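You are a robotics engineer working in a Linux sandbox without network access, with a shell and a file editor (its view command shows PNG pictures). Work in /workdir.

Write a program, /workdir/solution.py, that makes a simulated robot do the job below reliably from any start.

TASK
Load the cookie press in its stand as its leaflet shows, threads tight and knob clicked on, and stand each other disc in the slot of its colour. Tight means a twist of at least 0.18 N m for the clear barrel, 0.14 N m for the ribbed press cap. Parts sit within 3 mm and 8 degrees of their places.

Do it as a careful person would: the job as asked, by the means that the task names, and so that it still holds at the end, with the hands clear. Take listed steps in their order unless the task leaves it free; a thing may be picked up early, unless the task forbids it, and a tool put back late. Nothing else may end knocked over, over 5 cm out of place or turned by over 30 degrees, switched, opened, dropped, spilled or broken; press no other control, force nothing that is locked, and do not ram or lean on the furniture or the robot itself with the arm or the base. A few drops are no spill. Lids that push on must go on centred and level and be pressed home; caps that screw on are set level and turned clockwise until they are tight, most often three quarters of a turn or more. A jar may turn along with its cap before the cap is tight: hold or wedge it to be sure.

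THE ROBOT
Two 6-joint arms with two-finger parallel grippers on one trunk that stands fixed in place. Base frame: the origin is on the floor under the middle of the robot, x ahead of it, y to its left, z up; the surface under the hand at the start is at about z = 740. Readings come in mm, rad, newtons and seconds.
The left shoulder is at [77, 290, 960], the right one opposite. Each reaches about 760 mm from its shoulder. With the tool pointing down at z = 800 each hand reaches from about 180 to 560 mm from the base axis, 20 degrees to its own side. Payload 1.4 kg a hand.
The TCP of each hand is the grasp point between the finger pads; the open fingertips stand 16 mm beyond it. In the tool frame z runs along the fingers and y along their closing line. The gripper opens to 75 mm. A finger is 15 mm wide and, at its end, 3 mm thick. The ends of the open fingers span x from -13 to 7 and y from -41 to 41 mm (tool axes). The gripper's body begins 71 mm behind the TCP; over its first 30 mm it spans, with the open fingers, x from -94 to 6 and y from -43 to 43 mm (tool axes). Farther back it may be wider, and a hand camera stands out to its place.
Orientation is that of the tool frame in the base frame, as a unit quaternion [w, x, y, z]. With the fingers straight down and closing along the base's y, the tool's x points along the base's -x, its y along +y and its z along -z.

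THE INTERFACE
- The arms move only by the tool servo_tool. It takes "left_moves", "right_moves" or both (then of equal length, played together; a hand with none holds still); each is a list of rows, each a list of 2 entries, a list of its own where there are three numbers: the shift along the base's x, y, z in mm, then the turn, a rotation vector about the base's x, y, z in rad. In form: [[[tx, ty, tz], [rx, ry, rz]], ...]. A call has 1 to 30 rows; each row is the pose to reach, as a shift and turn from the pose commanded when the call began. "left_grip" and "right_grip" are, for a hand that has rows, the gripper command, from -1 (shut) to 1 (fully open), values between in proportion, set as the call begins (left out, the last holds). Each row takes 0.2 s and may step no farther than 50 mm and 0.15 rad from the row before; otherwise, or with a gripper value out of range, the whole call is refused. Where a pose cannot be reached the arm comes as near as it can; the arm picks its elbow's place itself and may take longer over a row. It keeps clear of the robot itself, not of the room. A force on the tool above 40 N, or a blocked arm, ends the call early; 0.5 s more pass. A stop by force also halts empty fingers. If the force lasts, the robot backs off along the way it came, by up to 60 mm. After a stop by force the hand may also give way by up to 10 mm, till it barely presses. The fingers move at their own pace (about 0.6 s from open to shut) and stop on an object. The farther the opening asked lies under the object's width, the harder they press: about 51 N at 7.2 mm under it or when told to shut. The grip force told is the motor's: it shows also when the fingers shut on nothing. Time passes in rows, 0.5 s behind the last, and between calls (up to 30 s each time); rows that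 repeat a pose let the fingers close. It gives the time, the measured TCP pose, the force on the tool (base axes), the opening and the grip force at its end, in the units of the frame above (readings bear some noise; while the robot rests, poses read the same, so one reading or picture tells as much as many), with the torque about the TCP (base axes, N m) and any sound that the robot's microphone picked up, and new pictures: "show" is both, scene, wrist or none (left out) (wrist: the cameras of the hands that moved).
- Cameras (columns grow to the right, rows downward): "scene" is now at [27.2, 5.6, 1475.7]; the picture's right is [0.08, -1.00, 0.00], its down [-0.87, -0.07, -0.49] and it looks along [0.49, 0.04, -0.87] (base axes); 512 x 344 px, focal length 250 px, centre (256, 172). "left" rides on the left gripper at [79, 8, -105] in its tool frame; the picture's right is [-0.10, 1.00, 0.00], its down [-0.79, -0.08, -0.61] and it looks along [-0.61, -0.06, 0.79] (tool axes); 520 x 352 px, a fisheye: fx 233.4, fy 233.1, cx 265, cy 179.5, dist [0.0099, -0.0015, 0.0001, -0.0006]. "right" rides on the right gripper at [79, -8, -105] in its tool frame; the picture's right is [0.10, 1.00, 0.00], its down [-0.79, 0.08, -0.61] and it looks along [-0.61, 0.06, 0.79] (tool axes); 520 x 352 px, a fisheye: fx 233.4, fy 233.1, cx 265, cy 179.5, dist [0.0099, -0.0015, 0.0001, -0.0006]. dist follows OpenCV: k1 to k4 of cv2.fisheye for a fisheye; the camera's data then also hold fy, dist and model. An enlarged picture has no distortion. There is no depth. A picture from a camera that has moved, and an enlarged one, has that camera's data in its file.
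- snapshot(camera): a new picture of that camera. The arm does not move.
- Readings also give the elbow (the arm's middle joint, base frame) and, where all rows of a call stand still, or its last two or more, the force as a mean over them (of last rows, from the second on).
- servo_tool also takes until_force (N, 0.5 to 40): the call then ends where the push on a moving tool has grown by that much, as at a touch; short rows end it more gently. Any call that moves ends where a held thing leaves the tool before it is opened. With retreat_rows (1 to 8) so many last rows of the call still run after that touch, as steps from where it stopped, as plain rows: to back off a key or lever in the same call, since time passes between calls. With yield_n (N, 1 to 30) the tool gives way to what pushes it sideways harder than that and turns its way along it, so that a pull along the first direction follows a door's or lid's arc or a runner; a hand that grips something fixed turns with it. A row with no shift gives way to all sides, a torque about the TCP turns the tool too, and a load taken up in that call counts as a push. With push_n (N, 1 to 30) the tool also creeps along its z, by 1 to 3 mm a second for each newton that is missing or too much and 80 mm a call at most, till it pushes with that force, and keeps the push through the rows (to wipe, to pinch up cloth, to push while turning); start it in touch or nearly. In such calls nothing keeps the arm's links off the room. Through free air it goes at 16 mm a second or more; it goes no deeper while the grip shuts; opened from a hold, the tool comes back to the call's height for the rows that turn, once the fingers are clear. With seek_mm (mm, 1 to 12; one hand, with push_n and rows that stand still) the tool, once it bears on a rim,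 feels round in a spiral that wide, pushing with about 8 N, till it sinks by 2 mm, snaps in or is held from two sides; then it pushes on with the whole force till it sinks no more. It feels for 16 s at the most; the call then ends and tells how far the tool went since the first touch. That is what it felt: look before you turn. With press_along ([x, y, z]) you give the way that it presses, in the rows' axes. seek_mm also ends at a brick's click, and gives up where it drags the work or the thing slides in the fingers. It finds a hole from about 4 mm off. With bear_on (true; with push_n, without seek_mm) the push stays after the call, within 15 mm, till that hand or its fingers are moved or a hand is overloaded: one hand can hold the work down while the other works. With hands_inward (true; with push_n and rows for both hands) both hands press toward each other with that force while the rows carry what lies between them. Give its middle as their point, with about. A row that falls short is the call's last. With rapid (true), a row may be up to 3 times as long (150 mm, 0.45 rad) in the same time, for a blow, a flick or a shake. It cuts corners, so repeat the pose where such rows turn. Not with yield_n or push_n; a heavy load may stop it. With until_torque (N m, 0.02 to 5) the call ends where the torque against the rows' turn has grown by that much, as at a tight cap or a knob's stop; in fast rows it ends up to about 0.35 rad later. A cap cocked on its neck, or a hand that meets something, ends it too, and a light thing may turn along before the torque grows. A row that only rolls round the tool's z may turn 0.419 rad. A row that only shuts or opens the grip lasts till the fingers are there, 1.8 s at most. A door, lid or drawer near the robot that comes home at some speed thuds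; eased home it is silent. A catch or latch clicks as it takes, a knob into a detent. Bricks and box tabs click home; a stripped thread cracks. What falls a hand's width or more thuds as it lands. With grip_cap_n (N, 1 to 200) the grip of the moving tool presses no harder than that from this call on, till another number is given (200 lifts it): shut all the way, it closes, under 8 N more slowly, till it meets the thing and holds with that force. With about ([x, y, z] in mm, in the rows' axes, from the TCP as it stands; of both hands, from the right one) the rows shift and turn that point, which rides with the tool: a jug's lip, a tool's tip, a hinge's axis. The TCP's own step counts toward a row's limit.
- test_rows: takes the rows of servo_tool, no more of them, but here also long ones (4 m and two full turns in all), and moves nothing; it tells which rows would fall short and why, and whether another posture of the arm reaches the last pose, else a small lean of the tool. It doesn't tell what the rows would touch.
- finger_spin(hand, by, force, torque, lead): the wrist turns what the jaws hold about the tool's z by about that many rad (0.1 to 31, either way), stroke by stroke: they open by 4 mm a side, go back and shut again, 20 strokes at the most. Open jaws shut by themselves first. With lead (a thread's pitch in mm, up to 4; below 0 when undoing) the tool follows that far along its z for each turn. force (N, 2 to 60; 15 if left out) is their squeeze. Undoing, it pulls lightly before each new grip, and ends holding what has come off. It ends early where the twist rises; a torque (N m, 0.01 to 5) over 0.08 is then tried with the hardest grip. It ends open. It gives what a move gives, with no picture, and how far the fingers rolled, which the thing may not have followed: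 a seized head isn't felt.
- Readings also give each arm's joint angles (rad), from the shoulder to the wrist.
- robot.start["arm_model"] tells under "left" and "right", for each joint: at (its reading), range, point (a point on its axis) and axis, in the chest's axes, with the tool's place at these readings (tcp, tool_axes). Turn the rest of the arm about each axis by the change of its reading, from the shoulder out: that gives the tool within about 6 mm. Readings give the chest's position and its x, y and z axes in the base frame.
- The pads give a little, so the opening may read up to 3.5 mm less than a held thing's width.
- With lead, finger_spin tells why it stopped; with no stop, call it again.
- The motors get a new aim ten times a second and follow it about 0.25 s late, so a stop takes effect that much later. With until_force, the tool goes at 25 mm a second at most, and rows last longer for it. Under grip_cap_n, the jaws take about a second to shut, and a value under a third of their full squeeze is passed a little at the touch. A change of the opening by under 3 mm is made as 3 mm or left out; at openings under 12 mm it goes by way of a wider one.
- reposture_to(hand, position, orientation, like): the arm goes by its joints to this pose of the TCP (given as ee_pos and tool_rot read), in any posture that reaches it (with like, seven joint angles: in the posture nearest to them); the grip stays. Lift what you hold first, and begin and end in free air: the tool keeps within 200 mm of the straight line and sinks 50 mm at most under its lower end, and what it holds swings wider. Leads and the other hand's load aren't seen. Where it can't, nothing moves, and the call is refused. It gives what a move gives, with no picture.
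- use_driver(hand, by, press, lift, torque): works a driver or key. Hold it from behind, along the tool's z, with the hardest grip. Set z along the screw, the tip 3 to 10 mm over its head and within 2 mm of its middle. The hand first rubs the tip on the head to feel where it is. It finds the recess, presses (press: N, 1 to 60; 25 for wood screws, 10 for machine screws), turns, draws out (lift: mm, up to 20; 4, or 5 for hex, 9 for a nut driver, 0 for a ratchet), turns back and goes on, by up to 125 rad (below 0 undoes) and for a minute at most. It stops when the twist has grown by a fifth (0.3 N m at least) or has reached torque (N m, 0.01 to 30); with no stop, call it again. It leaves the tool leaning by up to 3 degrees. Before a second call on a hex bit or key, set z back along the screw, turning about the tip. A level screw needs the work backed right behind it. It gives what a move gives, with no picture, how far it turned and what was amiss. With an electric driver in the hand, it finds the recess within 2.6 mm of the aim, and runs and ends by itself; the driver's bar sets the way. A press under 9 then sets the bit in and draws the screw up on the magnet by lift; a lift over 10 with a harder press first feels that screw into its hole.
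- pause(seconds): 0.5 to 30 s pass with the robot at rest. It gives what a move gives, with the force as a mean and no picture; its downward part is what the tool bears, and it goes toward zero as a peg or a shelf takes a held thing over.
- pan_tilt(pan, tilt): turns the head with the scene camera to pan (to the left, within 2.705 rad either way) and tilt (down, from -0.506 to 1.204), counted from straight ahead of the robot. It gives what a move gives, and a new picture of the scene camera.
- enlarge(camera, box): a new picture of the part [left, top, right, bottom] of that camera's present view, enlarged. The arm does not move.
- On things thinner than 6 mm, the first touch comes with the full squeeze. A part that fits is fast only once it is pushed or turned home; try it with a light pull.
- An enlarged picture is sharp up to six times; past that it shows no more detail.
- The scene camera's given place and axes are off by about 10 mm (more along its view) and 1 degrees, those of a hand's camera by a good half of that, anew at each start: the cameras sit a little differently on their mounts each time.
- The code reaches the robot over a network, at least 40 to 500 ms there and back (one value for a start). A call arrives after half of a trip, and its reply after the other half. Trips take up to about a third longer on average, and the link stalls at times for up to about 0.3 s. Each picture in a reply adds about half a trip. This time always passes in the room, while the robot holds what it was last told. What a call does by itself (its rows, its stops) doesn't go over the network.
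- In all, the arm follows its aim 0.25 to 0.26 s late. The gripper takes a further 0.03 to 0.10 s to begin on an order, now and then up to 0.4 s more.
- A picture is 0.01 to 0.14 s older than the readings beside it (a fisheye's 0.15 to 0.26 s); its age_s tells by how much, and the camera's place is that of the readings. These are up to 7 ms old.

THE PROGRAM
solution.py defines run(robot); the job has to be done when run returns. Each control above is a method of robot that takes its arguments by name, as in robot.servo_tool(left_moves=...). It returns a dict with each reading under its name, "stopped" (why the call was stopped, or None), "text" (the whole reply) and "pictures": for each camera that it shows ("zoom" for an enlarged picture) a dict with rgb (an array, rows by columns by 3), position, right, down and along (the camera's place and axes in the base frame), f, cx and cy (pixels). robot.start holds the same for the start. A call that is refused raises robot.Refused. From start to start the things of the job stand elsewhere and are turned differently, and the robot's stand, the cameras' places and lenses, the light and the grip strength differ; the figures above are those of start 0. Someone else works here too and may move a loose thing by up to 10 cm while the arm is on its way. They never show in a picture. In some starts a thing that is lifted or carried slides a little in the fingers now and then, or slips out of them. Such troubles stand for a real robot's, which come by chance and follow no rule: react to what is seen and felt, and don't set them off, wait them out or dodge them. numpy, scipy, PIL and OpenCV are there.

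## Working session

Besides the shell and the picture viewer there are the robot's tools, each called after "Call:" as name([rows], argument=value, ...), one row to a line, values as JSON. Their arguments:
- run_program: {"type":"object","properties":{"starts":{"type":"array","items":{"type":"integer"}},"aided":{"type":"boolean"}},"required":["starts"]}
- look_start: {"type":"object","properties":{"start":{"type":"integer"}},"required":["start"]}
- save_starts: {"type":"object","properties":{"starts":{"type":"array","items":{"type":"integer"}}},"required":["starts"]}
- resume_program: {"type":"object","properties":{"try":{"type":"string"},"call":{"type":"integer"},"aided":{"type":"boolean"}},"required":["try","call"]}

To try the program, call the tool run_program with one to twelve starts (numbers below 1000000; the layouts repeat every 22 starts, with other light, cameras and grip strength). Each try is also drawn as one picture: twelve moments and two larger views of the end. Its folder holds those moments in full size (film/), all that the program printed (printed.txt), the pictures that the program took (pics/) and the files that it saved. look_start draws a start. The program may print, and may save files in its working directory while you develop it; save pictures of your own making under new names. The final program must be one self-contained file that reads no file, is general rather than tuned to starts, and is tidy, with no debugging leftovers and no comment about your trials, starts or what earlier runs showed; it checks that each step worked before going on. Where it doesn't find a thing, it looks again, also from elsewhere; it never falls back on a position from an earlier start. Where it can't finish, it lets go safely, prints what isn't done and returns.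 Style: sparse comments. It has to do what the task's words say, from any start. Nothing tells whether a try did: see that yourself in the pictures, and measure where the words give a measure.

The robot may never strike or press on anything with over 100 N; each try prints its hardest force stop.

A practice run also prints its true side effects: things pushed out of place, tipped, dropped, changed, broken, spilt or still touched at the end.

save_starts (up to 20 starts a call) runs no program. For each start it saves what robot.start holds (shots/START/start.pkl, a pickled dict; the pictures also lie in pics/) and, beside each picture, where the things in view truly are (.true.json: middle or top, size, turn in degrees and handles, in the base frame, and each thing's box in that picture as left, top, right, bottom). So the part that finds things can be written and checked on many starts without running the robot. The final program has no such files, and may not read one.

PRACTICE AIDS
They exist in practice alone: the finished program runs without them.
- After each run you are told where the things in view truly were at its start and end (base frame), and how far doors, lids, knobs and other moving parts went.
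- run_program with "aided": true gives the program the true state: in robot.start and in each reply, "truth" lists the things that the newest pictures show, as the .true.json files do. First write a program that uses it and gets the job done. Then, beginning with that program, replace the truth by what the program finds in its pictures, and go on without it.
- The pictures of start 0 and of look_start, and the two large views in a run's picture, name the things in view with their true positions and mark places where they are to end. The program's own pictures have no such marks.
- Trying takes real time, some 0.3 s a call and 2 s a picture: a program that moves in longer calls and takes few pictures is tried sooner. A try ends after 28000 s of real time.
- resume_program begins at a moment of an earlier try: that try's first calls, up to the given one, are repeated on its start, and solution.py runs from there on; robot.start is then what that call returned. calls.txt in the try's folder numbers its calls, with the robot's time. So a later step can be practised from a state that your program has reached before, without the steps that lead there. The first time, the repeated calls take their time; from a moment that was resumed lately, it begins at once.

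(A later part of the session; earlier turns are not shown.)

View /tmp/a.png

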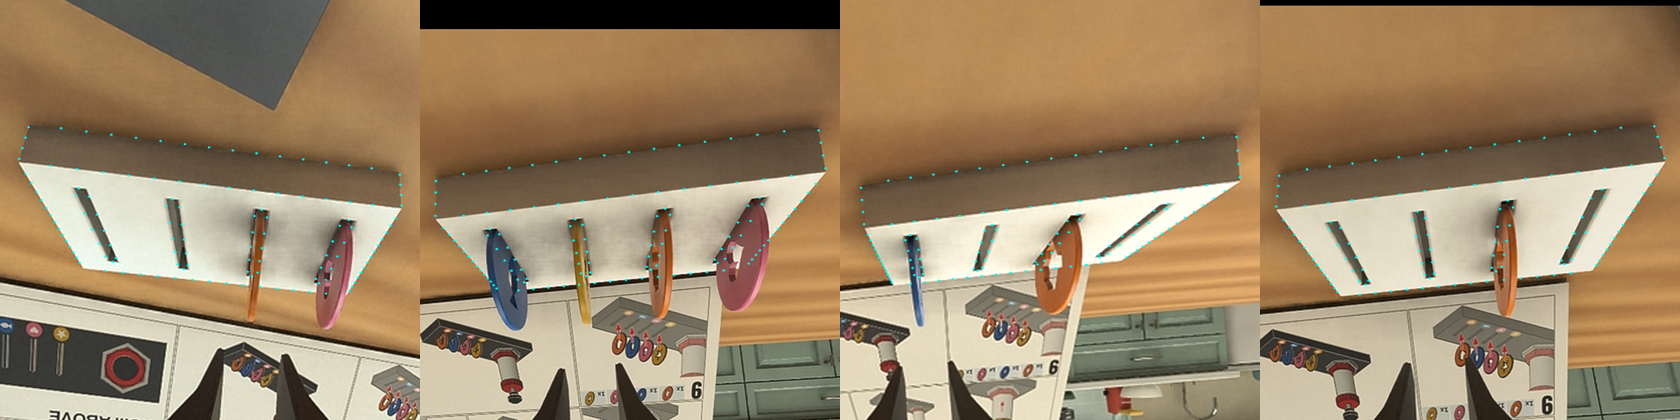

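```bash
cd /workdir && ls && wc -l src/*.py dev/*.py && cat dev/env && cat solution.py
```

```text
dev
pics
runs
shots
solution.py
src
start0
   335 src/arm.py
    44 src/cam.py
   230 src/fit.py
   390 src/job.py
    89 src/kin.py
   129 src/plan.py
   174 src/shape.py
   344 src/survey.py
   254 src/world.py
    13 dev/b1.py
    27 dev/b2.py
    25 dev/b3.py
    33 dev/backlash.py
    13 dev/brief.py
    58 dev/bundle.py
    46 dev/dahl.py
    46 dev/devjob.py
    28 dev/err.py
    24 dev/fing.py
    13 dev/fric.py
    15 dev/fric2.py
    27 dev/joints.py
    17 dev/kin0.py
    34 dev/lagfit.py
    14 dev/mont.py
    23 dev/pl0.py
    26 dev/reach.py
    19 dev/rec.py
    20 dev/rect.py
    15 dev/refit.py
    10 dev/sol_main.py
    61 dev/standfit.py
    22 dev/stiff.py
     5 dev/sub.py
    14 dev/sv0.py
    39 dev/sv1.py
    30 dev/sv2.py
    25 dev/sv3.py
    16 dev/truth.py
    20 dev/tw.py
    32 dev/x0.py
    31 dev/x1.py
  2830 total
import sys;sys.path[:0]=['/workdir/src','/workdir/dev']
from devjob import *
def run(robot):
    j,resumed=make(robot)
    try:
        if not resumed: j.start()
        j.work()
        j.note('DONE')
    except Exception as e:
        j.note('CRASH',repr(e));print(traceback.format_exc()[-400:] if not isinstance(e,Trouble) else e)
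```

```bash
cd /workdir && cat src/job.py
```

```text
from plan import *


PADS = np.array([0.0, 0.0, 10.0])


def lifted(T, h):
    return pose(h * UP) @ T


class Job:
    def __init__(self, robot):
        self.robot, self.belief = robot, Belief()
        self.world = World(self.belief)
        self.survey = Survey(robot, self.world)
        self.arms = [Arm(robot, side, self.belief) for side in ('left', 'right')]
        self.taken = None

    def note(self, *words, **things):
        pass

    # moving about

    def travel(self, arm, goal, opening=None):
        """Takes the arm to a pose, or to joint readings, around whatever stands in the way."""
        parking = goal.ndim == 1
        for other in self.arms:
            if other is not arm and not parking:
                self.park(other)
        arm.aim()
        points = self.world.obstacles(*(arm.load or ())[:1])
        stops = route(arm, goal if parking else arm.joints(goal)[0], max(arm.width, opening or 0), points, arm.load)
        if stops is None:
            raise Trouble('no free way for the arm')
        arm.parked = False
        self.must(arm.swing(stops, grip=opening, hold=int(not parking)))

    def must(self, reply):
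        if reply['stopped']:
            raise Trouble(reply['stopped'])
        return reply

    def park(self, arm):
        if not arm.parked:
            self.travel(arm, np.array([arm.sign * 1.2, -0.25, 0.3, -0.12, 0, 0]))
            arm.parked = True

    def look_around(self):
        for arm in self.arms:
            self.park(arm)
        self.survey.shoot()
        self.survey.read(*(arm.load[0] for arm in self.arms if arm.load))
        self.note('survey', {p.name: p.T is not None and p.centre().round().tolist() for p in self.world.parts.values() if not p.home})

    def start(self):
        for arm in self.arms:
            arm.find_fingers()
            self.must(arm.swing([np.array([arm.sign * 1.2, -0.25, 0.3, -0.12, 0, 0])]))
            arm.parked = True
        self.look_around()
        for arm in self.arms:
            for turn in (-40, 40):
                self.travel(arm, self.viewpoint(arm, apply(self.belief.stand(), DECK * UP), turn))
                self.see_stand(arm, arm.wide(), radius=45)
        self.survey.read()

    def viewpoint(self, arm, target, turn):
        d = target - SH[arm.side]
        yaw = np.degrees(np.arctan2(d[1], d[0])) + turn
        poses = [pose(target - R @ (arm.mount[:3, 3] + reach * ry(0.2) @ arm.mount[:3, 2]), R)
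                 for reach in (290, 340, 400, 470) for tilt in (0, 15, 30) for R in (hand(yaw, tilt), hand(yaw - turn / 2, tilt))]
        points = self.world.obstacles()
        costs = [pose_cost(arm, lifted(T, -35), 75, points, 35) + 0.15 * i for i, T in enumerate(poses)]
        if not np.isfinite(min(costs)):
            raise Trouble('no place to look from')
        return poses[int(np.argmin(costs))]

    # looking with the hand

    def blocks(self, arm, *leave):
        held = placed(arm.tool() @ arm.load[1], arm.load[0].cover) if arm.load and arm.load[0] not in leave else []
        near = [s for p in self.world.parts.values() if p.T is not None and p not in leave
                and np.linalg.norm(p.centre() - arm.tool()[:3, 3]) < 260 for s in placed(p.T, p.cover)]
        return arm.blocks() + held + near

    def around(self, seat):
        return apply(self.belief.stand(), spokes(8) * (42 if seat[2, 2] > 0.5 else 55) + seat[:3, 3] * [1, 1, 0] + 28 * UP)

    def see_stand(self, arm, view, radius=None):
        """Finds the stand, with the parts that sit fast in it, and so learns the arm's errors too."""
        self.belief.loosen_stand(0.3, 0.15)
        fast = [p for p in self.world.parts.values() if p.home and p.name in ('nozzle ring', 'clear barrel', 'press cap')]
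        shape = Group([(self.survey.stand_shape, pose())] + [(p.shape, p.seat) for p in fast])
        blocks = self.blocks(arm, *fast)
        guess = self.belief.stand()
        for last in (False, True):
            prior, update = self.belief.sight(arm.camera, self.belief.stand, np.zeros((6, 6)))
            fix = search(shape, view, guess, prior, blocks, radius)
            self.note('stand', fix=fix, shape=shape, view=view, blocks=blocks, was=guess, prior=prior, arm=arm)
            if fix.support > 0.6 or last:
                break
            self.belief.touched(arm.side)
            self.belief.loosen_stand(2, 1)
        if fix.support < 0.4 or fix.count < 20:
            raise Trouble('the stand is not where it was')
        update(fix)
        view.T = arm.camera()
        self.world.settle()

    def see_part(self, arm, part, unsure=7.0):
        """Finds a resting part from close by."""
        view = arm.close_up(np.vstack([apply(part.T, part.body) + 2.5 * unsure * u for u in spokes(4)]))
        lean = {'dough log': 5.0}.get(part.name, 0.3)
        guess = part.T
        prior, update = self.belief.sight(arm.camera, lambda x: guess, spread(unsure, 0.3 + lean / 4, lean, unsure))
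        turns = (-8, 8) if unsure > 3 and (len(part.likes) == 6 or abs(guess[2, 2]) < 0.5) else ()
        fix = search(part.shape, view, guess, prior, self.blocks(arm, part), others=swivelled(guess, part.centre(), turns))
        self.note(part.name, fix=fix, shape=part.shape, view=view, blocks=self.blocks(arm, part), was=guess, prior=prior, arm=arm)
        if fix.support < 0.3:
            raise Trouble(f'the {part.name} is not where it was')
        part.T = update(fix)

    def see_spare(self, arm, part, unsure=7.0):
        """Finds a disc in the holder, by the holder and all the discs in it."""
        guess = self.world.holder
        inmates = {p: inv(guess) @ p.T for p in self.world.parts.values()
                   if p.name in HUES and p.T is not None and p.seat is None}
        shape = Group([(self.survey.holder_shape, pose())] + [(p.shape, T) for p, T in inmates.items()])
        view = arm.close_up(apply(guess, box((-85, 85), (-42, 42), (0, 50))))
        prior, update = self.belief.sight(arm.camera, lambda x: guess, spread(unsure, 0.3, 0.2, unsure / 2))
        fix = search(shape, view, guess, prior, self.blocks(arm, *inmates))
        self.note('holder', fix=fix, shape=shape, view=view, blocks=self.blocks(arm, *inmates), was=guess, prior=prior, arm=arm)
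        if fix.support < 0.3:
            raise Trouble('the holder is not where it was')
        self.world.holder = update(fix)
        for p, T in inmates.items():
            p.T = self.world.holder @ T

    def see_load(self, arm, view):
        """Finds how the part sits in the fingers."""
        part, H = arm.load
        tool = arm.tool()
        both = np.kron(np.eye(2), tool[:3, :3])
        tight, loose = (both @ np.diag(np.array([a, 0.4, a, *np.radians([0.5, b, 0.5])])**2) @ both.T
                        for a, b in ((0.7, 0.8), (4, 6)))
        blocks = arm.blocks()
        fix = refine(part.shape, [view], tool @ H, tight, blocks, (2, 1.2, 0.8, 0.5, 0.5), plain=True)
        free = search(part.shape, view, tool @ H, loose, blocks, plain=True)
        if free.count > 1.15 * fix.count + 3:
            fix = free
        self.note('held ' + part.name, fix=fix, shape=part.shape, view=view, blocks=blocks, was=tool @ H)
        if fix.support > 0.35:
            arm.load = part, inv(tool) @ fix.T

    # taking and leaving

    def pick(self, part, option):
        arm, grip = option.arm, option.grip

        def tool():
            return part.T @ option.like @ grip.G

        rise = rise_over(part, part.T, tool())
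        self.travel(arm, lifted(tool(), rise), opening_for(grip))
        if part.seat is not None:
            self.see_stand(arm, arm.close_up(self.around(part.seat)))
        elif part.name in HUES:
            self.see_spare(arm, part)
        else:
            self.see_part(arm, part)
        self.must(arm.go(lifted(tool(), rise - 16), step=9, hold=1))
        arm.trim(PADS, apply(tool(), PADS), 2, 3)
        self.must(arm.go(tool(), step=7, hold=2))
        if part.name == 'tree disc':
            self.see_part(arm, part, 1.0)
        for _ in range(4):
            if abs(between(tool(), arm.tool())[2]) > (0.9 if part.name == 'tree disc' else 2):
                self.must(arm.go(lifted(tool(), 12), hold=1))
                self.must(arm.go(tool(), step=5, hold=2))
        arm.relax()
        arm.trim(PADS, apply(tool(), PADS), 1.2, 4)
        self.note('at grasp', between(tool(), arm.tool()))
        arm.grip(0, grip_cap_n=part.force)
        self.note('gripped', arm.width, arm.reply[arm.side + '_grasp_force'], between(tool(), arm.tool()))
        if not -4.5 < arm.width - grip.width < 3:
            raise Trouble(f'the fingers missed the {part.name}')
        H = inv(arm.tool()) @ part.T
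        wanted = inv(option.like @ grip.G)
        centre = grip.G[:3, 3] * [0, 0, 1] if grip.kind != 'faces' else grip.G[:3, 3]
        d = between(wanted @ option.like @ pose(centre), H @ option.like @ pose(centre)) * [1, 0, 1, 0, 1, 0]
        arm.load = part, nudge(wanted @ option.like @ pose(centre), d) @ pose(-centre)
        part.T = part.seat = None
        self.taken = option
        self.world.lodgers = {k: p for k, p in self.world.lodgers.items() if p is not part}
        self.must(arm.go(lifted(arm.tool(), 8), lifted(arm.tool(), rise + 4), step=14))
        self.belief.touched(arm.side)

    def let_go(self, arm, grip, rise, hold_still=False):
        part, H = arm.load
        part.T, arm.load = arm.tool() @ H, None
        if not hold_still:
            self.must(arm.relax())
        self.must(arm.grip(opening_for(grip), grip_cap_n=200))
        self.must(arm.go(lifted(arm.tool(), max(rise, rise_over(part, part.T, arm.tool()))), hold=1))
        self.belief.touched(arm.side)

    def set_down(self, option, T):
        arm, part = option.arm, option.arm.load[0]

        def tool(h):
            return lifted(T @ option.like @ inv(arm.load[1]), h)

        self.travel(arm, tool(25))
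        self.see_load(arm, arm.close_up(apply(arm.tool() @ arm.load[1], part.body)))
        self.must(arm.go(tool(7), hold=1))
        self.must(arm.go(tool(-3), step=3, hold=1, free=False))
        self.note('set down', between(tool(0), arm.tool()))
        self.let_go(arm, option.grip, 20)
        part.T = pose([*part.T[:2, 3], TABLE])

    def seat(self, option, slot):
        arm, part = option.arm, option.arm.load[0]
        seat, entry = seat_of(self.world, part, slot)
        short = SHORT.get(part.name, 0)

        def tool(h):
            return lifted(self.belief.stand() @ seat @ option.like @ inv(arm.load[1]), h)

        def look():
            view = arm.close_up(np.vstack([self.around(seat), apply(arm.tool() @ arm.load[1], part.body)]))
            if option.grip.kind != 'faces':
                self.see_load(arm, view)
            self.see_stand(arm, view)

        def gap():
            return apply(arm.tool(), foot())[2] - apply(tool(0), foot())[2]

        def foot():
            body = apply(arm.tool() @ arm.load[1], part.body)
            return apply(inv(arm.tool()), body[body[:, 2] < body[:, 2].min() + 3].mean(0))

        def poised():
            q = arm.joints(tool(entry))[0]
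            q[1] += 8 / jacobian(arm.side, q)[2, 1]
            return arm.tool_at(q)

        self.travel(arm, tool(entry + 28))
        look()
        for shift in np.vstack([np.zeros((2, 3)), 1.3 * spokes(3), 2.2 * spokes(5, 1)]):
            self.must(arm.go(poised(), step=7, hold=2))
            look()
            miss = arm.trim(foot(), apply(tool(entry), foot()) + shift, 0.5, 6, dipping=True)
            self.note('poised', miss, between(tool(entry), arm.tool()))
            self.must(arm.dip(foot(), apply(tool(entry), foot())[2] - (3 if entry - short < 3 else 8)))
            self.note('dipped', between(tool(entry), arm.tool()), arm.reply[arm.side + '_force'])
            self.belief.touched(arm.side)
            if entry - short < 3 or gap() < entry - 2.2:
                break
            self.must(arm.go(tool(entry + 24)))
        else:
            raise Trouble(f'the {part.name} does not go in')
        if part.name == 'tree disc':
            look()
            miss = arm.trim(foot(), apply(tool(short), foot()), 0.4, 8)
            self.note('trimmed', miss, between(tool(short), arm.tool()), arm.reply[arm.side + '_force'])
        else:
            self.must(arm.go(tool(short), step=6, hold=1, free=False))
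            self.note('down', between(tool(short), arm.tool()), arm.reply[arm.side + '_force'], sounds(arm.reply))
        if part.name not in SHORT:
            for force in (6, 12, 18, 24, 30) if part.name == 'palm knob' else (3,):
                reply = self.must(arm.follow([arm.joints(tool(max(gap() - 3, 0)))[0]] * 2, press=(force - 3, force), hold=2))
                self.note('pressed', force, between(tool(short), arm.tool()), arm.reply[arm.side + '_force'], sounds(reply))
                if 'heard' in reply['text']:
                    break
        if part.name in TWIST:
            self.screw(option, part)
        self.let_go(arm, option.grip, 20, part.name in SHORT)
        self.inspect(arm, part, seat)
        part.home, part.seat = slot is None, seat
        if part.name in HUES:
            self.world.lodgers[self.world.slots[part.name] if slot is None else slot] = part
        self.world.settle()

    def inspect(self, arm, part, seat):
        part.T = self.belief.stand() @ seat
        view = arm.close_up(np.vstack([apply(part.T, part.body), self.around(seat)]))
        self.see_stand(arm, view)
        part.T = self.belief.stand() @ seat
        blocks = arm.blocks() + placed(self.belief.stand(), self.survey.stand_shape.solids)
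        blocks += [s for p in self.world.parts.values() if p.seat is not None for s in placed(p.T, p.shape.solids)]
        fix = search(part.shape, view, part.T, spread(1.5, 4, 4, 3), blocks)
        self.note('seated ' + part.name, fix=fix, shape=part.shape, view=view, blocks=blocks, was=part.T)

    def twist(self, arm, axis, wanted):
        """Winds the wrist up against the thread; gives the twist that it bore, less the joints' friction."""
        before, start = arm.tool(), arm.aim()
        about = apply(arm.read @ inv(before), axis)
        for angle in np.arange(0.05, 0.2, 0.025):
            reply = self.must(arm.send([pose(about, rot(-angle * arm.to_read(UP))) @ pose(-about) @ start] * 3))
            arm_of_force = (arm.tool()[:3, 3] - axis) / 1000
            torque = (reply[arm.side + '_wrist_torque'] + np.cross(arm_of_force, reply[arm.side + '_force']))[2] - 0.12
            self.note('twist', angle, torque, between(before, arm.tool()))
            if torque >= wanted:
                break
        return torque

    def screw(self, option, part):
        arm, grip = option.arm, option.grip
        T = self.belief.stand() @ seat_of(self.world, part)[0] @ option.like
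        first, last = stroke_range(arm, part, grip, lifted(T, 11), self.world.obstacles(part))
        self.note('strokes', first, last)

        def state():
            now = inv(T) @ arm.tool() @ H
            return np.degrees(np.arctan2(now[1, 0], now[0, 0])) * T[2, 2], now[2, 3] * T[2, 2]

        def turn(to, step):
            angle, h = state()
            angles = np.linspace(angle, to, int(abs(to - angle) / step) + 2)[1:]
            return [arm.joints(lifted(S @ inv(H), h))[0] for S in swivelled(T, T[:3, 3], angles)]

        H = arm.load[1]
        for _ in range(16):
            reply = arm.follow(turn(last, 6.5), press=4, until_torque=0.25)
            self.note('stroke', between(T, arm.tool() @ H), reply['stopped'], 100 * np.array(reply[arm.side + '_wrist_torque']), reply[arm.side + '_force'], sounds(reply))
            if reply['stopped'] and self.twist(arm, T[:3, 3], TWIST[part.name] + 0.1) >= TWIST[part.name] + 0.1:
                return
            if state()[0] < last + 15:
                arm.send([fk(arm.side, arm.q)[0]] * 2, grip=opening_for(grip) - 6, grip_cap_n=200)
                self.must(arm.follow(turn(first, 7.8)))
                arm.grip(0, grip_cap_n=part.force)

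    # the job

    def recover(self):
        for arm in self.arms:
            if arm.load and arm.width < self.taken.grip.width - 4.5:
                arm.load = None
            if not arm.parked:
                arm.go(lifted(arm.tool(), 25), hold=1, free=False)
        self.look_around()

    def carry(self, part, aside):
        arm = next((a for a in self.arms if a.load), None)
        if arm is None and part.T is None:
            raise Trouble(f'the {part.name} is not in sight')
        move = plan_move(self.world, self.arms, part, arm and {(arm, self.taken.grip): self.taken}, aside)
        if not np.isfinite(move.cost):
            raise Trouble(f'no way to take the {part.name} to its place')
        self.note('plan', part.name, move.take.arm.side, move.take.grip.kind, move.take.grip.tilt, move.take.cost, move.leave.cost,
                  move.slot, None if move.spot is None else move.spot[:3, 3])
        if arm is None:
            self.pick(part, move.take)
        if move.spot is None:
            self.seat(move.leave, move.slot)
        else:
            self.set_down(move.leave, move.spot)

    def place(self, part, aside=False):
        mishaps = 0
        while not part.home and not (aside and part.seat is not None):
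            self.save(part.name)
            try:
                self.carry(part, aside)
            except Trouble as why:
                self.note('TROUBLE', why)
                mishaps += 1
                if mishaps > 2:
                    raise
                self.recover()

    def work(self):
        world = self.world
        spares = [world.parts[name] for name in HUES]
        for part in map(world.parts.get, STACK):
            if part.name == 'clear barrel' and not part.home:
                for spare in spares:
                    if spare.seat is None and spare.T is not None and hemmed_in(world, self.arms, spare):
                        self.place(spare, aside=True)
            self.place(part)
        while spares := [p for p in spares if not p.home]:
            ready = [p for p in spares if world.slots[p.name] not in world.lodgers]
            moves = {p: plan_move(world, self.arms, p) for p in ready if p.T is not None}
            self.place(max(ready, key=lambda p: p in moves and (1 + (moves[p].slot is not None)) * np.isfinite(moves[p].cost)))
        for arm in self.arms:
            self.park(arm)


def sounds(reply):
    return [l for l in reply['text'].split('\n') if not l.startswith(('left', 'right', 'time', 'chest', 'head pan', 'stopped'))]
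```

```bash
cd /workdir && cat src/kin.py src/cam.py src/fit.py src/shape.py
```

```text
import numpy as np
from scipy.spatial.transform import Rotation

UP = np.array([0.0, 0.0, 1.0])
DOWN = np.diag([-1.0, 1.0, -1.0])


def rot(v):
    return Rotation.from_rotvec(v).as_matrix()


def rotvec(R):
    return Rotation.from_matrix(R).as_rotvec()


def pose(p=(0, 0, 0), R=None):
    T = np.eye(4)
    T[:3, 3] = p
    if R is not None:
        T[:3, :3] = R
    return T


def inv(T):
    return pose(-T[:3, :3].T @ T[:3, 3], T[:3, :3].T)


def apply(T, P):
    return np.asarray(P, float) @ T[:3, :3].T + T[:3, 3]


def rx(a):
    c, s = np.cos(a), np.sin(a)
    return np.array([[1, 0, 0], [0, c, -s], [0, s, c]])


def ry(a):
    c, s = np.cos(a), np.sin(a)
    return np.array([[c, 0, s], [0, 1, 0], [-s, 0, c]])


def rz(a):
    c, s = np.cos(a), np.sin(a)
    return np.array([[c, -s, 0], [s, c, 0], [0, 0, 1]])


def hand(yaw, tilt):
    return rz(np.radians(yaw)) @ ry(-np.radians(tilt)) @ DOWN


UPPER, FORE, WRIST = 264.0, np.hypot(245, 60), 74.0
BEND = np.arctan2(60, 245)
TCP = np.array([44.0, 0.0, 166.3])
SH = {'left': np.array([60., 300, 960]), 'right': np.array([60., -300, 960])}


def fk(side, q):
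    """q: swing, shoulder, elbow, pitch, yaw, roll; all zero with upper arm upright, forearm level, tool down."""
    R = rz(q[0])
    p = SH[side] + R @ [20, 0, 0]
    pts, axes = [SH[side], p], [UP, R[:, 1]]
    for a, link in zip(q[1:4], ([0, 0, UPPER], [245, 0, 60], [0, 0, -WRIST])):
        R = R @ ry(a)
        p = p + R @ link
        pts.append(p)
        axes.append(R[:, 1])
    axes[4] = R[:, 0]
    R = R @ rx(q[4])
    pts.append(p)
    axes.append(R[:, 2])
    R = R @ rz(q[5]) @ DOWN
    return pose(p + R @ TCP, R), np.array(pts), np.array(axes)


def ik(side, T):
    R = T[:3, :3]
    w = T[:3, 3] - R @ TCP - SH[side]
    q0 = np.arctan2(w[1], w[0])
    M = rz(-q0) @ R @ DOWN
    q4 = -np.arcsin(np.clip(M[1, 2], -1, 1))
    pitch = np.arctan2(M[0, 2], M[2, 2])
    q5 = np.arctan2(M[1, 0], M[1, 1])
    r = np.hypot(w[0], w[1]) - 20 + WRIST * np.sin(pitch)
    h = w[2] + WRIST * np.cos(pitch)
    d = np.hypot(r, h)
    inner = np.arccos(np.clip((UPPER**2 + FORE**2 - d * d) / (2 * UPPER * FORE), -1, 1))
    q1 = np.arctan2(r, h) - np.arccos(np.clip((UPPER**2 + d * d - FORE**2) / (2 * UPPER * d), -1, 1))
    q2 = np.pi / 2 + BEND - inner
    return np.array([q0, q1, q2, pitch - q1 - q2, q4, q5]), UPPER + FORE - d
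from kin import *
import cv2


class View:
    """A picture with its lens; T is the camera's pose in whatever frame the caller works in."""

    def __init__(self, pic, T=None):
        self.rgb = np.asarray(pic['rgb'])
        self.f, self.fy = pic['f'], pic.get('fy', pic['f'])
        self.c = np.array([pic['cx'], pic['cy']]) - 0.5
        self.k = pic['dist'] if pic.get('model') == 'fisheye' else None
        u, _, vt = np.linalg.svd(np.array([pic['right'], pic['down'], pic['along']]).T)
        self.T = pose(pic['position'], u @ vt) if T is None else T
        self.h, self.w = self.rgb.shape[:2]

    def lens(self, P):
        x, y, z = P[..., 0], P[..., 1], P[..., 2]
        if self.k is None:
            s = 1 / np.maximum(z, 1.0)
        else:
            r = np.hypot(x, y) + 1e-9
            t = np.arctan2(r, z)
            s = t * (1 + np.polyval([*self.k[::-1], 0], t * t)) / r
        return np.stack([self.f * s * x, self.fy * s * y], -1) + self.c

    def px(self, P):
        return self.lens(apply(inv(self.T), P))

    def rays(self, uv):
        m = (np.asarray(uv, float) - self.c) / [self.f, self.fy]
        if self.k is None:
            d = np.concatenate([m, np.ones_like(m[..., :1])], -1)
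        else:
            r = np.linalg.norm(m, axis=-1, keepdims=True) + 1e-9
            t = r
            for _ in range(4):
                t = r / (1 + np.polyval([*self.k[::-1], 0], t * t))
            d = np.concatenate([m / r * np.sin(t), np.cos(t)], -1)
        return d / np.linalg.norm(d, axis=-1, keepdims=True) @ self.T[:3, :3].T

    def hit(self, uv, z):
        d = self.rays(uv)
        return self.T[:3, 3] + d * ((z - self.T[2, 3]) / d[..., 2:])
from cam import *
from scipy.spatial import ConvexHull, cKDTree

# colour directions in which the inner side of an edge stands out
BRIGHT = np.array([1, 1, 1]) / 1.7
DARK = -BRIGHT
RED = np.array([1, -2, 1]) / 2.0
GREEN = -RED
WARM = np.array([1, 0, -1]) / 1.2
COOL = -WARM
ANY = np.zeros(3)


def edge(P, along, out, colour, weight=1.0):
    """Rows of: point, tangent, outward direction, colour direction, weight."""
    P = np.atleast_2d(P)
    return np.hstack([P] + [np.broadcast_to(np.asarray(a, float), (len(P), k))
                            for a, k in ((along, 3), (out, 3), (colour, 3), (weight, 1))])


def line(a, b, out, colour, n=8, weight=1.0):
    a, b = np.asarray(a, float), np.asarray(b, float)
    t = np.linspace(0.08, 0.92, n)[:, None]
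    return edge(a + t * (b - a), (b - a) / np.linalg.norm(b - a), out, colour, weight)


def outline(corners, colour, n=8, weight=1.0):
    c = np.asarray(corners, float)
    return np.vstack([line(a, b, np.cross(b - a, UP) / np.linalg.norm(b - a), colour, n, weight)
                      for a, b in zip(c, np.roll(c, -1, 0))])


def spokes(n, start=0.0):
    a = start + np.arange(n) * 2 * np.pi / n
    return np.stack([np.cos(a), np.sin(a), 0 * a], 1)


def circle(r, z, colour, n=48, at=(0, 0), weight=1.0):
    u = spokes(n)
    return edge(r * u + [*at, z], np.cross(UP, u), u, colour, weight)


def hexagon(flats, z, at=(0, 0)):
    return spokes(6, np.pi / 6) * flats / np.sqrt(3) + [*at, z]


def flanks(r, z0, z1, eye, colour, n=10, weight=1.0):
    """The two outlines of an upright cylinder as seen from eye."""
    d = max(np.hypot(*eye[:2]), r * 1.001)
    rows = []
    for s in (-1, 1):
        u = spokes(1, np.arctan2(eye[1], eye[0]) + s * np.arccos(r / d))[0]
        rows.append(line(r * u + z0 * UP, r * u + z1 * UP, u, colour, n, weight))
    return np.vstack(rows)


def moved(T, E):
    R = T[:3, :3]
    return np.hstack([apply(T, E[:, :3]), E[:, 3:6] @ R.T, E[:, 6:9] @ R.T, E[:, 9:]])


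def solid(points):
    return np.unique(ConvexHull(points).equations.round(5), axis=0)


def prism(corners, z0, z1):
    return solid(np.array([[c[0], c[1], z] for c in corners for z in (z0, z1)]))


def drum(r, z0, z1):
    return prism(spokes(20) * r, z0, z1)


def placed(T, solids):
    return [s @ inv(T) for s in solids]


def hidden(P, eye, solids):
    out = np.zeros(len(P), bool)
    for s in solids:
        a = s[:, :3] @ eye + s[:, 3]
        b = (P - eye) @ s[:, :3].T
        t = -a / np.where(np.abs(b) < 1e-9, 1e-9, b)
        enter = np.where(b < 0, t, 0).max(1)
        leave = np.where(b >= 0, t, 1).min(1)
        out |= np.maximum(enter, 0) < np.minimum(leave, 1)
    return out


def in_picture(view, T, E, blocks):
    """The edges of a part at T that the view can see, with their pixels and pixel normals."""
    eye = view.T[:3, 3]
    C = inv(view.T) @ T
    Pc = apply(C, E[:, :3])
    uv = view.lens(Pc)
    ok = (uv > 3).all(1) & (uv < [view.w - 4, view.h - 4]).all(1) & (Pc[:, 2] > 0.5 * np.linalg.norm(Pc, axis=1))
    ok[ok] = ~hidden(apply(T, E[ok, :3]), eye, blocks)
    E, Pc, uv = E[ok], Pc[ok], uv[ok]
    d = view.lens(Pc + 0.2 * E[:, 3:6] @ C[:3, :3].T) - uv
    n = np.stack([d[:, 1], -d[:, 0]], 1) / (np.linalg.norm(d, axis=1, keepdims=True) + 1e-9)
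    n *= np.sign(((view.lens(Pc + 0.2 * E[:, 6:9] @ C[:3, :3].T) - uv) * n).sum(1, keepdims=True) + 1e-12)
    return E, uv, n


def smooth(view, sigma, evened=False):
    """The blurred picture; evened, an edge in the shade counts nearly as much as in the light."""
    key = round(sigma, 1), evened
    store = view.__dict__.setdefault('blurred', {})
    if key not in store:
        image = cv2.GaussianBlur(view.rgb.astype(np.float32), (0, 0), key[0])
        store[key] = 22 * np.sqrt(image + 6) if evened else image
    return store[key]


def sample(image, uv):
    flat = uv.reshape(-1, 2).astype(np.float32)
    pad = -len(flat) % 256
    grid = np.vstack([flat, np.zeros((pad, 2), np.float32)]).reshape(-1, 256, 2)
    got = cv2.remap(image, grid, None, cv2.INTER_LINEAR, borderMode=cv2.BORDER_REPLICATE)
    return got.reshape(len(flat) + pad, -1)[:len(flat)].reshape(*uv.shape[:-1], -1)


def contrast(step, colour):
    """How well a colour step, inside less outside, suits each edge."""
    free = ~colour.any(-1)
    return np.where(free, np.linalg.norm(step, axis=-1) * 0.7, (step * colour).sum(-1))


def match(view, E, uv, n, reach):
    """Offset in pixels along each normal to the likeliest edge, and that edge's strength."""
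    half = 3 if view.f > 600 else 2
    s = np.arange(-2 * np.ceil(reach) - half - 1, 2 * np.ceil(reach) + half + 2) / 2
    profile = sample(smooth(view, 0.3 * half if reach < 6 else 1.2, True), uv[:, None] + s[:, None] * n[:, None])
    g = contrast(profile[:, :-2 * half] - profile[:, 2 * half:], E[:, None, 9:12])
    s = s[half:-half]
    peak = (g[:, 1:-1] >= g[:, :-2]) & (g[:, 1:-1] > g[:, 2:])
    merit = np.where(peak, np.sqrt(np.maximum(g[:, 1:-1], 0)) * np.exp(-(s[1:-1] / reach)**2), 0)
    k = merit.argmax(1) + 1
    a, b, c = (g[np.arange(len(g)), k + j] for j in (-1, 0, 1))
    shift = np.clip(0.5 * (a - c) / np.minimum(a - 2 * b + c, -1e-6), -1, 1)
    return s[k] + 0.5 * shift, np.where(merit.max(1) > 0, b, 0)


def nudge(T, x):
    """T shifted by x[:3] and turned by x[3:] about its own origin, both in the outer frame."""
    return pose(T[:3, 3] + x[:3], rot(x[3:]) @ T[:3, :3])


def between(A, B):
    return np.r_[B[:3, 3] - A[:3, 3], rotvec(B[:3, :3] @ A[:3, :3].T)]


def spread(xy, z, tilt, yaw):
    return np.diag(np.array([xy, xy, z, *np.radians([tilt, tilt, yaw])])**2)


class Fix:
    def __init__(self, T, cov, support, count, rms):
        self.T, self.cov, self.support, self.count, self.rms = T, cov, support, count, rms


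def visible(shape, view, T, blocks):
    eye = apply(inv(T), view.T[:3, 3])
    E = shape.edges(eye)
    E = E[E[:, 12] > 0]
    return in_picture(view, T, E[~hidden(E[:, :3], eye, shape.solids)], blocks)


def refine(shape, views, T, prior, blocks=(), reaches=(4, 2.5, 1.5, 1.0, 0.6, 0.6), guess=None, plain=False):
    """Fits a part's edges to pictures. reaches are search widths in mm; prior is the covariance about guess."""
    guess = T if guess is None else guess
    info0 = np.linalg.inv(prior)
    fix = Fix(T, prior, 0.0, 0, 9.0)
    for reach in reaches:
        J, r, w, scale = [], [], [], []
        for v in views:
            E, uv, n = visible(shape, v, T, blocks)
            if len(E) < 4:
                continue
            P = apply(T, E[:, :3])
            per_mm = v.f / np.median(np.linalg.norm(P - v.T[:3, 3], axis=1))
            width = max(reach * per_mm, 1.6)
            if reach < 0.7 or plain:
                E[:, 9:12] = ANY
            off, strength = match(v, E, uv, n, width)
            G = np.stack([((v.px(P + 0.1 * a) - uv) * n).sum(1) * 10 for a in np.eye(3)], 1)
            J.append(np.hstack([G, np.cross(P - T[:3, 3], G)]))
            r.append(off)
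            w.append(E[:, 12] * np.clip((strength - 3) / 12, 0, 1))
            scale.append(np.full(len(E), width * 0.3))
        if not J:
            return fix
        J, r, w, scale = map(np.concatenate, (J, r, w, scale))
        x = np.zeros(6)
        for _ in range(6):
            e = (r - J @ x) / scale
            k = w / (1 + e * e)**2 / scale**2 * 0.25
            info = J.T @ (J * k[:, None]) + info0
            x = np.linalg.solve(info, J.T @ (k * r) + info0 @ between(T, guess))
        T = nudge(T, x)
        good = (np.abs(e) < 1.5) & (w > 0.2)
        fix = Fix(T, np.linalg.inv(info), good.mean(), int(good.sum()),
                  float(np.sqrt(np.mean((e * scale)[good]**2))) if good.any() else 9.0)
    return fix


def slide(shape, view, T, radius, blocks=(), keep=3, plain=False):
    """Poses, shifted across the line of sight by up to radius mm, at which the part's edges suit the picture best."""
    E, uv, n = visible(shape, view, T, blocks)
    if len(E) < 8:
        return []
    pick = np.linspace(0, len(E) - 1, min(len(E), 160)).astype(int)
    E, n = E[pick], n[pick]
    P = apply(T, E[:, :3])
    sight = P.mean(0) - view.T[:3, 3]
    depth = np.linalg.norm(sight)
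    a = np.cross(sight, view.T[:3, 1])
    a /= np.linalg.norm(a)
    b = np.cross(sight / depth, a)
    step = max(radius / 14, 1.2 * depth / view.f)
    grid = np.arange(-np.ceil(radius / step), np.ceil(radius / step) + 1) * step
    shifts = grid[:, None, None] * a + grid[None, :, None] * b
    uv = view.px(P + shifts[:, :, None])
    width = step * view.f / depth
    image = smooth(view, 0.6 * width, True)
    g = contrast(sample(image, uv - width * n) - sample(image, uv + width * n), E[:, 9:12] * (not plain))
    score = (np.tanh(g / 30) @ E[:, 12] / E[:, 12].sum()).astype(np.float32)
    tops = np.argwhere(score >= cv2.dilate(score, np.ones((5, 5))))
    tops = sorted(tops, key=lambda i: -score[tuple(i)])[:keep]
    return [(float(score[tuple(i)]), pose(shifts[tuple(i)]) @ T) for i in tops]
from fit import *

BLUE = np.array([-0.3, 0, 1.2])
OLIVE = np.array([-1.4, 2.2, -0.8])


class Shape:
    """Edges and hiding solids of a part, about its upright z axis with the origin in its foot."""

    def __init__(self):
        self.fixed, self.creases, self.walls, self.solids = [], [], [], []

    def crease(self, E, n1, n2, inner=BRIGHT, weight=0.6):
        """An edge between two faces: an outline where only one is seen, a fold where both are."""
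        faces = [np.broadcast_to(np.asarray(n, float), (len(E), 3)) for n in (n1, n2)]
        self.creases.append((E, *faces, inner, weight))

    def rim(self, r, z, colour, side=(1, 0), top=(0, 1), inner=BRIGHT, weight=0.6, n=48):
        u = spokes(n)
        self.crease(circle(r, z, colour, n), u * side[0] + UP * side[1], u * top[0] + UP * top[1], inner, weight)

    def edges(self, eye):
        rows = list(self.fixed) + [flanks(r, z0, z1, eye, c, n) for r, z0, z1, c, n in self.walls]
        for E, n1, n2, inner, weight in self.creases:
            E = E.copy()
            a, b = (((eye - E[:, :3]) * n).sum(1) > 0 for n in (n1, n2))
            E[a != b, 6:9] = (n1 + n2)[a != b]
            E[a & b, 6:9] = (n1 - n2)[a & b]
            E[a & b, 9:12] = inner
            E[:, 12] *= np.where(a & b, weight, a | b)
            rows.append(E)
        return np.vstack(rows)


class Group:
    def __init__(self, members):
        self.members = members
        self.solids = [s for shape, T in members for s in placed(T, shape.solids)]

    def edges(self, eye):
        return np.vstack([moved(T, shape.edges(apply(inv(T), eye))) for shape, T in self.members])


def box_sides(shape, corners, z0, z1, colour, n, inner=BRIGHT, weight=0.6, foot=0.5):
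    c = np.asarray(corners, float)[:, :2]
    c = np.c_[c, np.zeros(len(c))]
    normals = np.cross(np.roll(c, -1, 0) - c, UP)
    normals /= np.linalg.norm(normals, axis=1, keepdims=True)
    for i, (a, b) in enumerate(zip(c, np.roll(c, -1, 0))):
        shape.crease(line(a + z1 * UP, b + z1 * UP, normals[i], colour, n), normals[i], UP, inner, weight)
        if foot:
            shape.crease(line(a + z0 * UP, b + z0 * UP, normals[i], colour, n, foot), normals[i], -UP, inner, weight)
            shape.crease(line(a + z0 * UP, a + z1 * UP, normals[i], colour, 4), normals[i], normals[i - 1], ANY, 0.3)


def ring_shape(flats=56.5, h=21., bore=24.6, ledge=6.5, hole=19.4):
    s = Shape()
    box_sides(s, hexagon(flats, 0), 0, h, RED, 8, weight=1.0)
    u = spokes(48)
    s.crease(circle(bore, h, ANY), -u, UP, BRIGHT, 1.0)
    s.fixed.append(circle(hole, ledge, ANY, 24, weight=0.3))
    a, b = spokes(12, np.pi / 6), spokes(12, np.pi / 3)
    outer = np.where(np.arange(12) % 2, flats / 2, flats / np.sqrt(3))[:, None] * a * 0.985
    inner = a * (bore + 1.2)
    s.solids = [prism([outer[i - 1], outer[i], inner[i], inner[i - 1]], 0.3, h - 0.3) for i in range(12)]
    return s


def disc_shape(colour, r=24., h=3., c=0.6):
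    s = Shape()
    s.rim(r - c, h, colour, (1, 1), weight=0.4)
    s.rim(r, h - c, colour, (1, 0), (1, 1), weight=0)
    s.rim(r, c, colour, (1, 0), (1, -1), weight=0)
    s.rim(r - c, 0, colour, (1, -1), (0, -1), weight=0)
    s.solids = [drum(r - 1.2, 0.4, h - 0.4)]
    return s


def cap_shape(r=29.05, h=17., c=2., hole=6.45):
    s = Shape()
    s.rim(r - c, h, RED, (1, 1), inner=ANY, weight=0.4)
    s.rim(r, h - c, RED, (1, 0), (1, 1))
    s.rim(r, 0, RED, (1, 0), (0, -1), ANY)
    s.walls.append((r, 0, h - c, RED, 4))
    s.fixed.append(circle(hole, h, -RED, 16))
    s.solids = [drum(r - 2.5, 0.3, h - 0.5)]
    return s


def knob_shape(r=18.7, z0=14.1, z1=23.0, stem=11.4):
    s = Shape()
    s.rim(r, z1, DARK, (1, 0), (0.45, 1), weight=0.7)
    s.rim(r, z0, DARK, (1, 0), (0, -1), ANY)
    s.rim(stem, 0, DARK, (1, 0), (0, -1), ANY, n=32)
    s.walls += [(r, z0, z1, DARK, 4), (stem, 0, z0, DARK, 5)]
    s.solids = [drum(r - 0.4, z0 + 0.3, z1 - 0.3)]
    return s


def dough_shape(r=19.5, h=50., c=2.5):
    s = Shape()
    s.rim(r - c, h, OLIVE, (1, 1), weight=0.7)
    s.rim(r, h - c, OLIVE, (1, 0), (1, 1), weight=0.2)
    s.rim(r, c, OLIVE, (1, 0), (1, -1), weight=0)
    s.rim(r - c, 0, OLIVE, (1, -1), (0, -1), ANY)
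    s.walls.append((r, c, h - c, OLIVE, 14))
    return s


def piston_shape(r=20., foot=6.6, rod=6., neck=67., tip=4., h=78.):
    s = Shape()
    s.rim(r, foot, BLUE, weight=0.5)
    s.rim(r, 0, BLUE, (1, 0), (0, -1), ANY)
    s.walls += [(r, 0, foot, BLUE, 3), (rod, foot, neck, ANY, 16), (tip, neck + 1, h - 1, ANY, 5)]
    s.rim(rod, neck, ANY, (1, 0), (1, 1), ANY, n=16)
    s.rim(tip, h - 1, ANY, (1, 0), (1, 1), ANY, n=16)
    s.solids = [drum(rod - 0.2, foot, neck - 0.3), drum(tip - 0.2, neck, h - 1.3)]
    return s


def barrel_shape(r=24., bore=21., h=95.):
    s = Shape()
    s.rim(r, h, BLUE, inner=ANY, weight=0.4)
    s.rim(r, 0, BLUE, (1, 0), (0, -1), ANY, 0.4)
    s.fixed += [circle(bore, z, ANY, 32, weight=0.4) for z in (0, h)]
    s.walls += [(r, 10, h - 10, BLUE, 18), (bore, 10, h - 10, BLUE, 10)]
    return s


def finger_shape(width, xf=5., xb=-6., zt=15.6, x1=-21.3, z1=1., x2=-49., z2=-34., toe=2.34, t0=2.82, x3=5.1, z3=-11.1, t3=6.54,
                 x4=5.3, t4=15.06, gap=-0.12):
    s = Shape()
    for k in (-1, 1):
        def at(x, t, z):
            return [x, k * (width / 2 + gap + t + toe * (zt - z) / 60), z]
        s.fixed += [line(at(xb, 0, zt), at(x1, 0, z1), [-1, 0, 1], DARK, 10),
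                    line(at(x1, 0, z1), at(x2, 0, z2), [-1, 0, 1], DARK, 10),
                    line(at(xf, 0, zt), at(xb, 0, zt), [0, 0, 1], DARK, 6),
                    line(at(xf, 0, zt), at(xf, t0, zt), [0, 0, 1], DARK, 3),
                    line(at(xf, t0, zt), at(x3, t3, z3), [0, k, 0], DARK, 10),
                    line(at(x3, t3, z3), at(x4, t4, -34), [0, k, 0], DARK, 10)]
    return s


def rectangle(a, b, at=(0, 0)):
    return np.array([[-a, -b, 0], [a, -b, 0], [a, b, 0], [-a, b, 0]], float) + [*at, 0]


DECK, SOCKET = 22.0, np.array([-85.05, 0.0, 22.0])
SLOTS = 5.05 + 35.04 * np.arange(4)


def stand_shape():
    s = Shape()
    s.fixed = [outline(hexagon(68.3, 30, SOCKET[:2]), BRIGHT, 10), outline(hexagon(56.85, 30, SOCKET[:2]), DARK, 10)]
    for x, colour in zip(SLOTS, (WARM, RED, COOL, WARM)):
        s.fixed.append(circle(10.1, DECK, colour, 16, (x, -36)))
        s.fixed += [line([x + 2.6 * k, -22.7, DECK], [x + 2.6 * k, 22.7, DECK], [k, 0, 0], DARK, 6, 0.4)
                    for k in (-1, 1)]
    box_sides(s, rectangle(140, 48), 0, DECK, COOL, 14, weight=0.4, foot=0)
    inner, outer = (hexagon(flats, 0, SOCKET[:2]) for flats in (57.8, 67.4))
    s.solids = [prism([outer[i - 1], outer[i], inner[i], inner[i - 1]], DECK - 1, 29.7) for i in range(6)]
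    s.solids.append(prism(rectangle(139, 47), 0, DECK - 0.4))
    return s


def finger_blocks(width):
    """What the hand hides, a little enlarged, in the tool frame."""
    tip = [(7, -1, 17.5), (-8, -1, 17.5), (7, 4.5, 17.5), (-8, 4.5, 17.5)]
    knee = [(7, -0.5, -11), (-33, -0.5, -11), (7, 9, -11), (-33, 9, -11)]
    root = [(8, 0, -72), (-84, 0, -72), (8, 36, -72), (-84, 36, -72)]
    blocks = [solid([(x, k * (width / 2 + t), z) for x, t, z in part])
              for k in (-1, 1) for part in (tip + knee, knee + root)]
    return blocks + [prism(rectangle(55, 85, (-45, 0)), -150, -61)]
```

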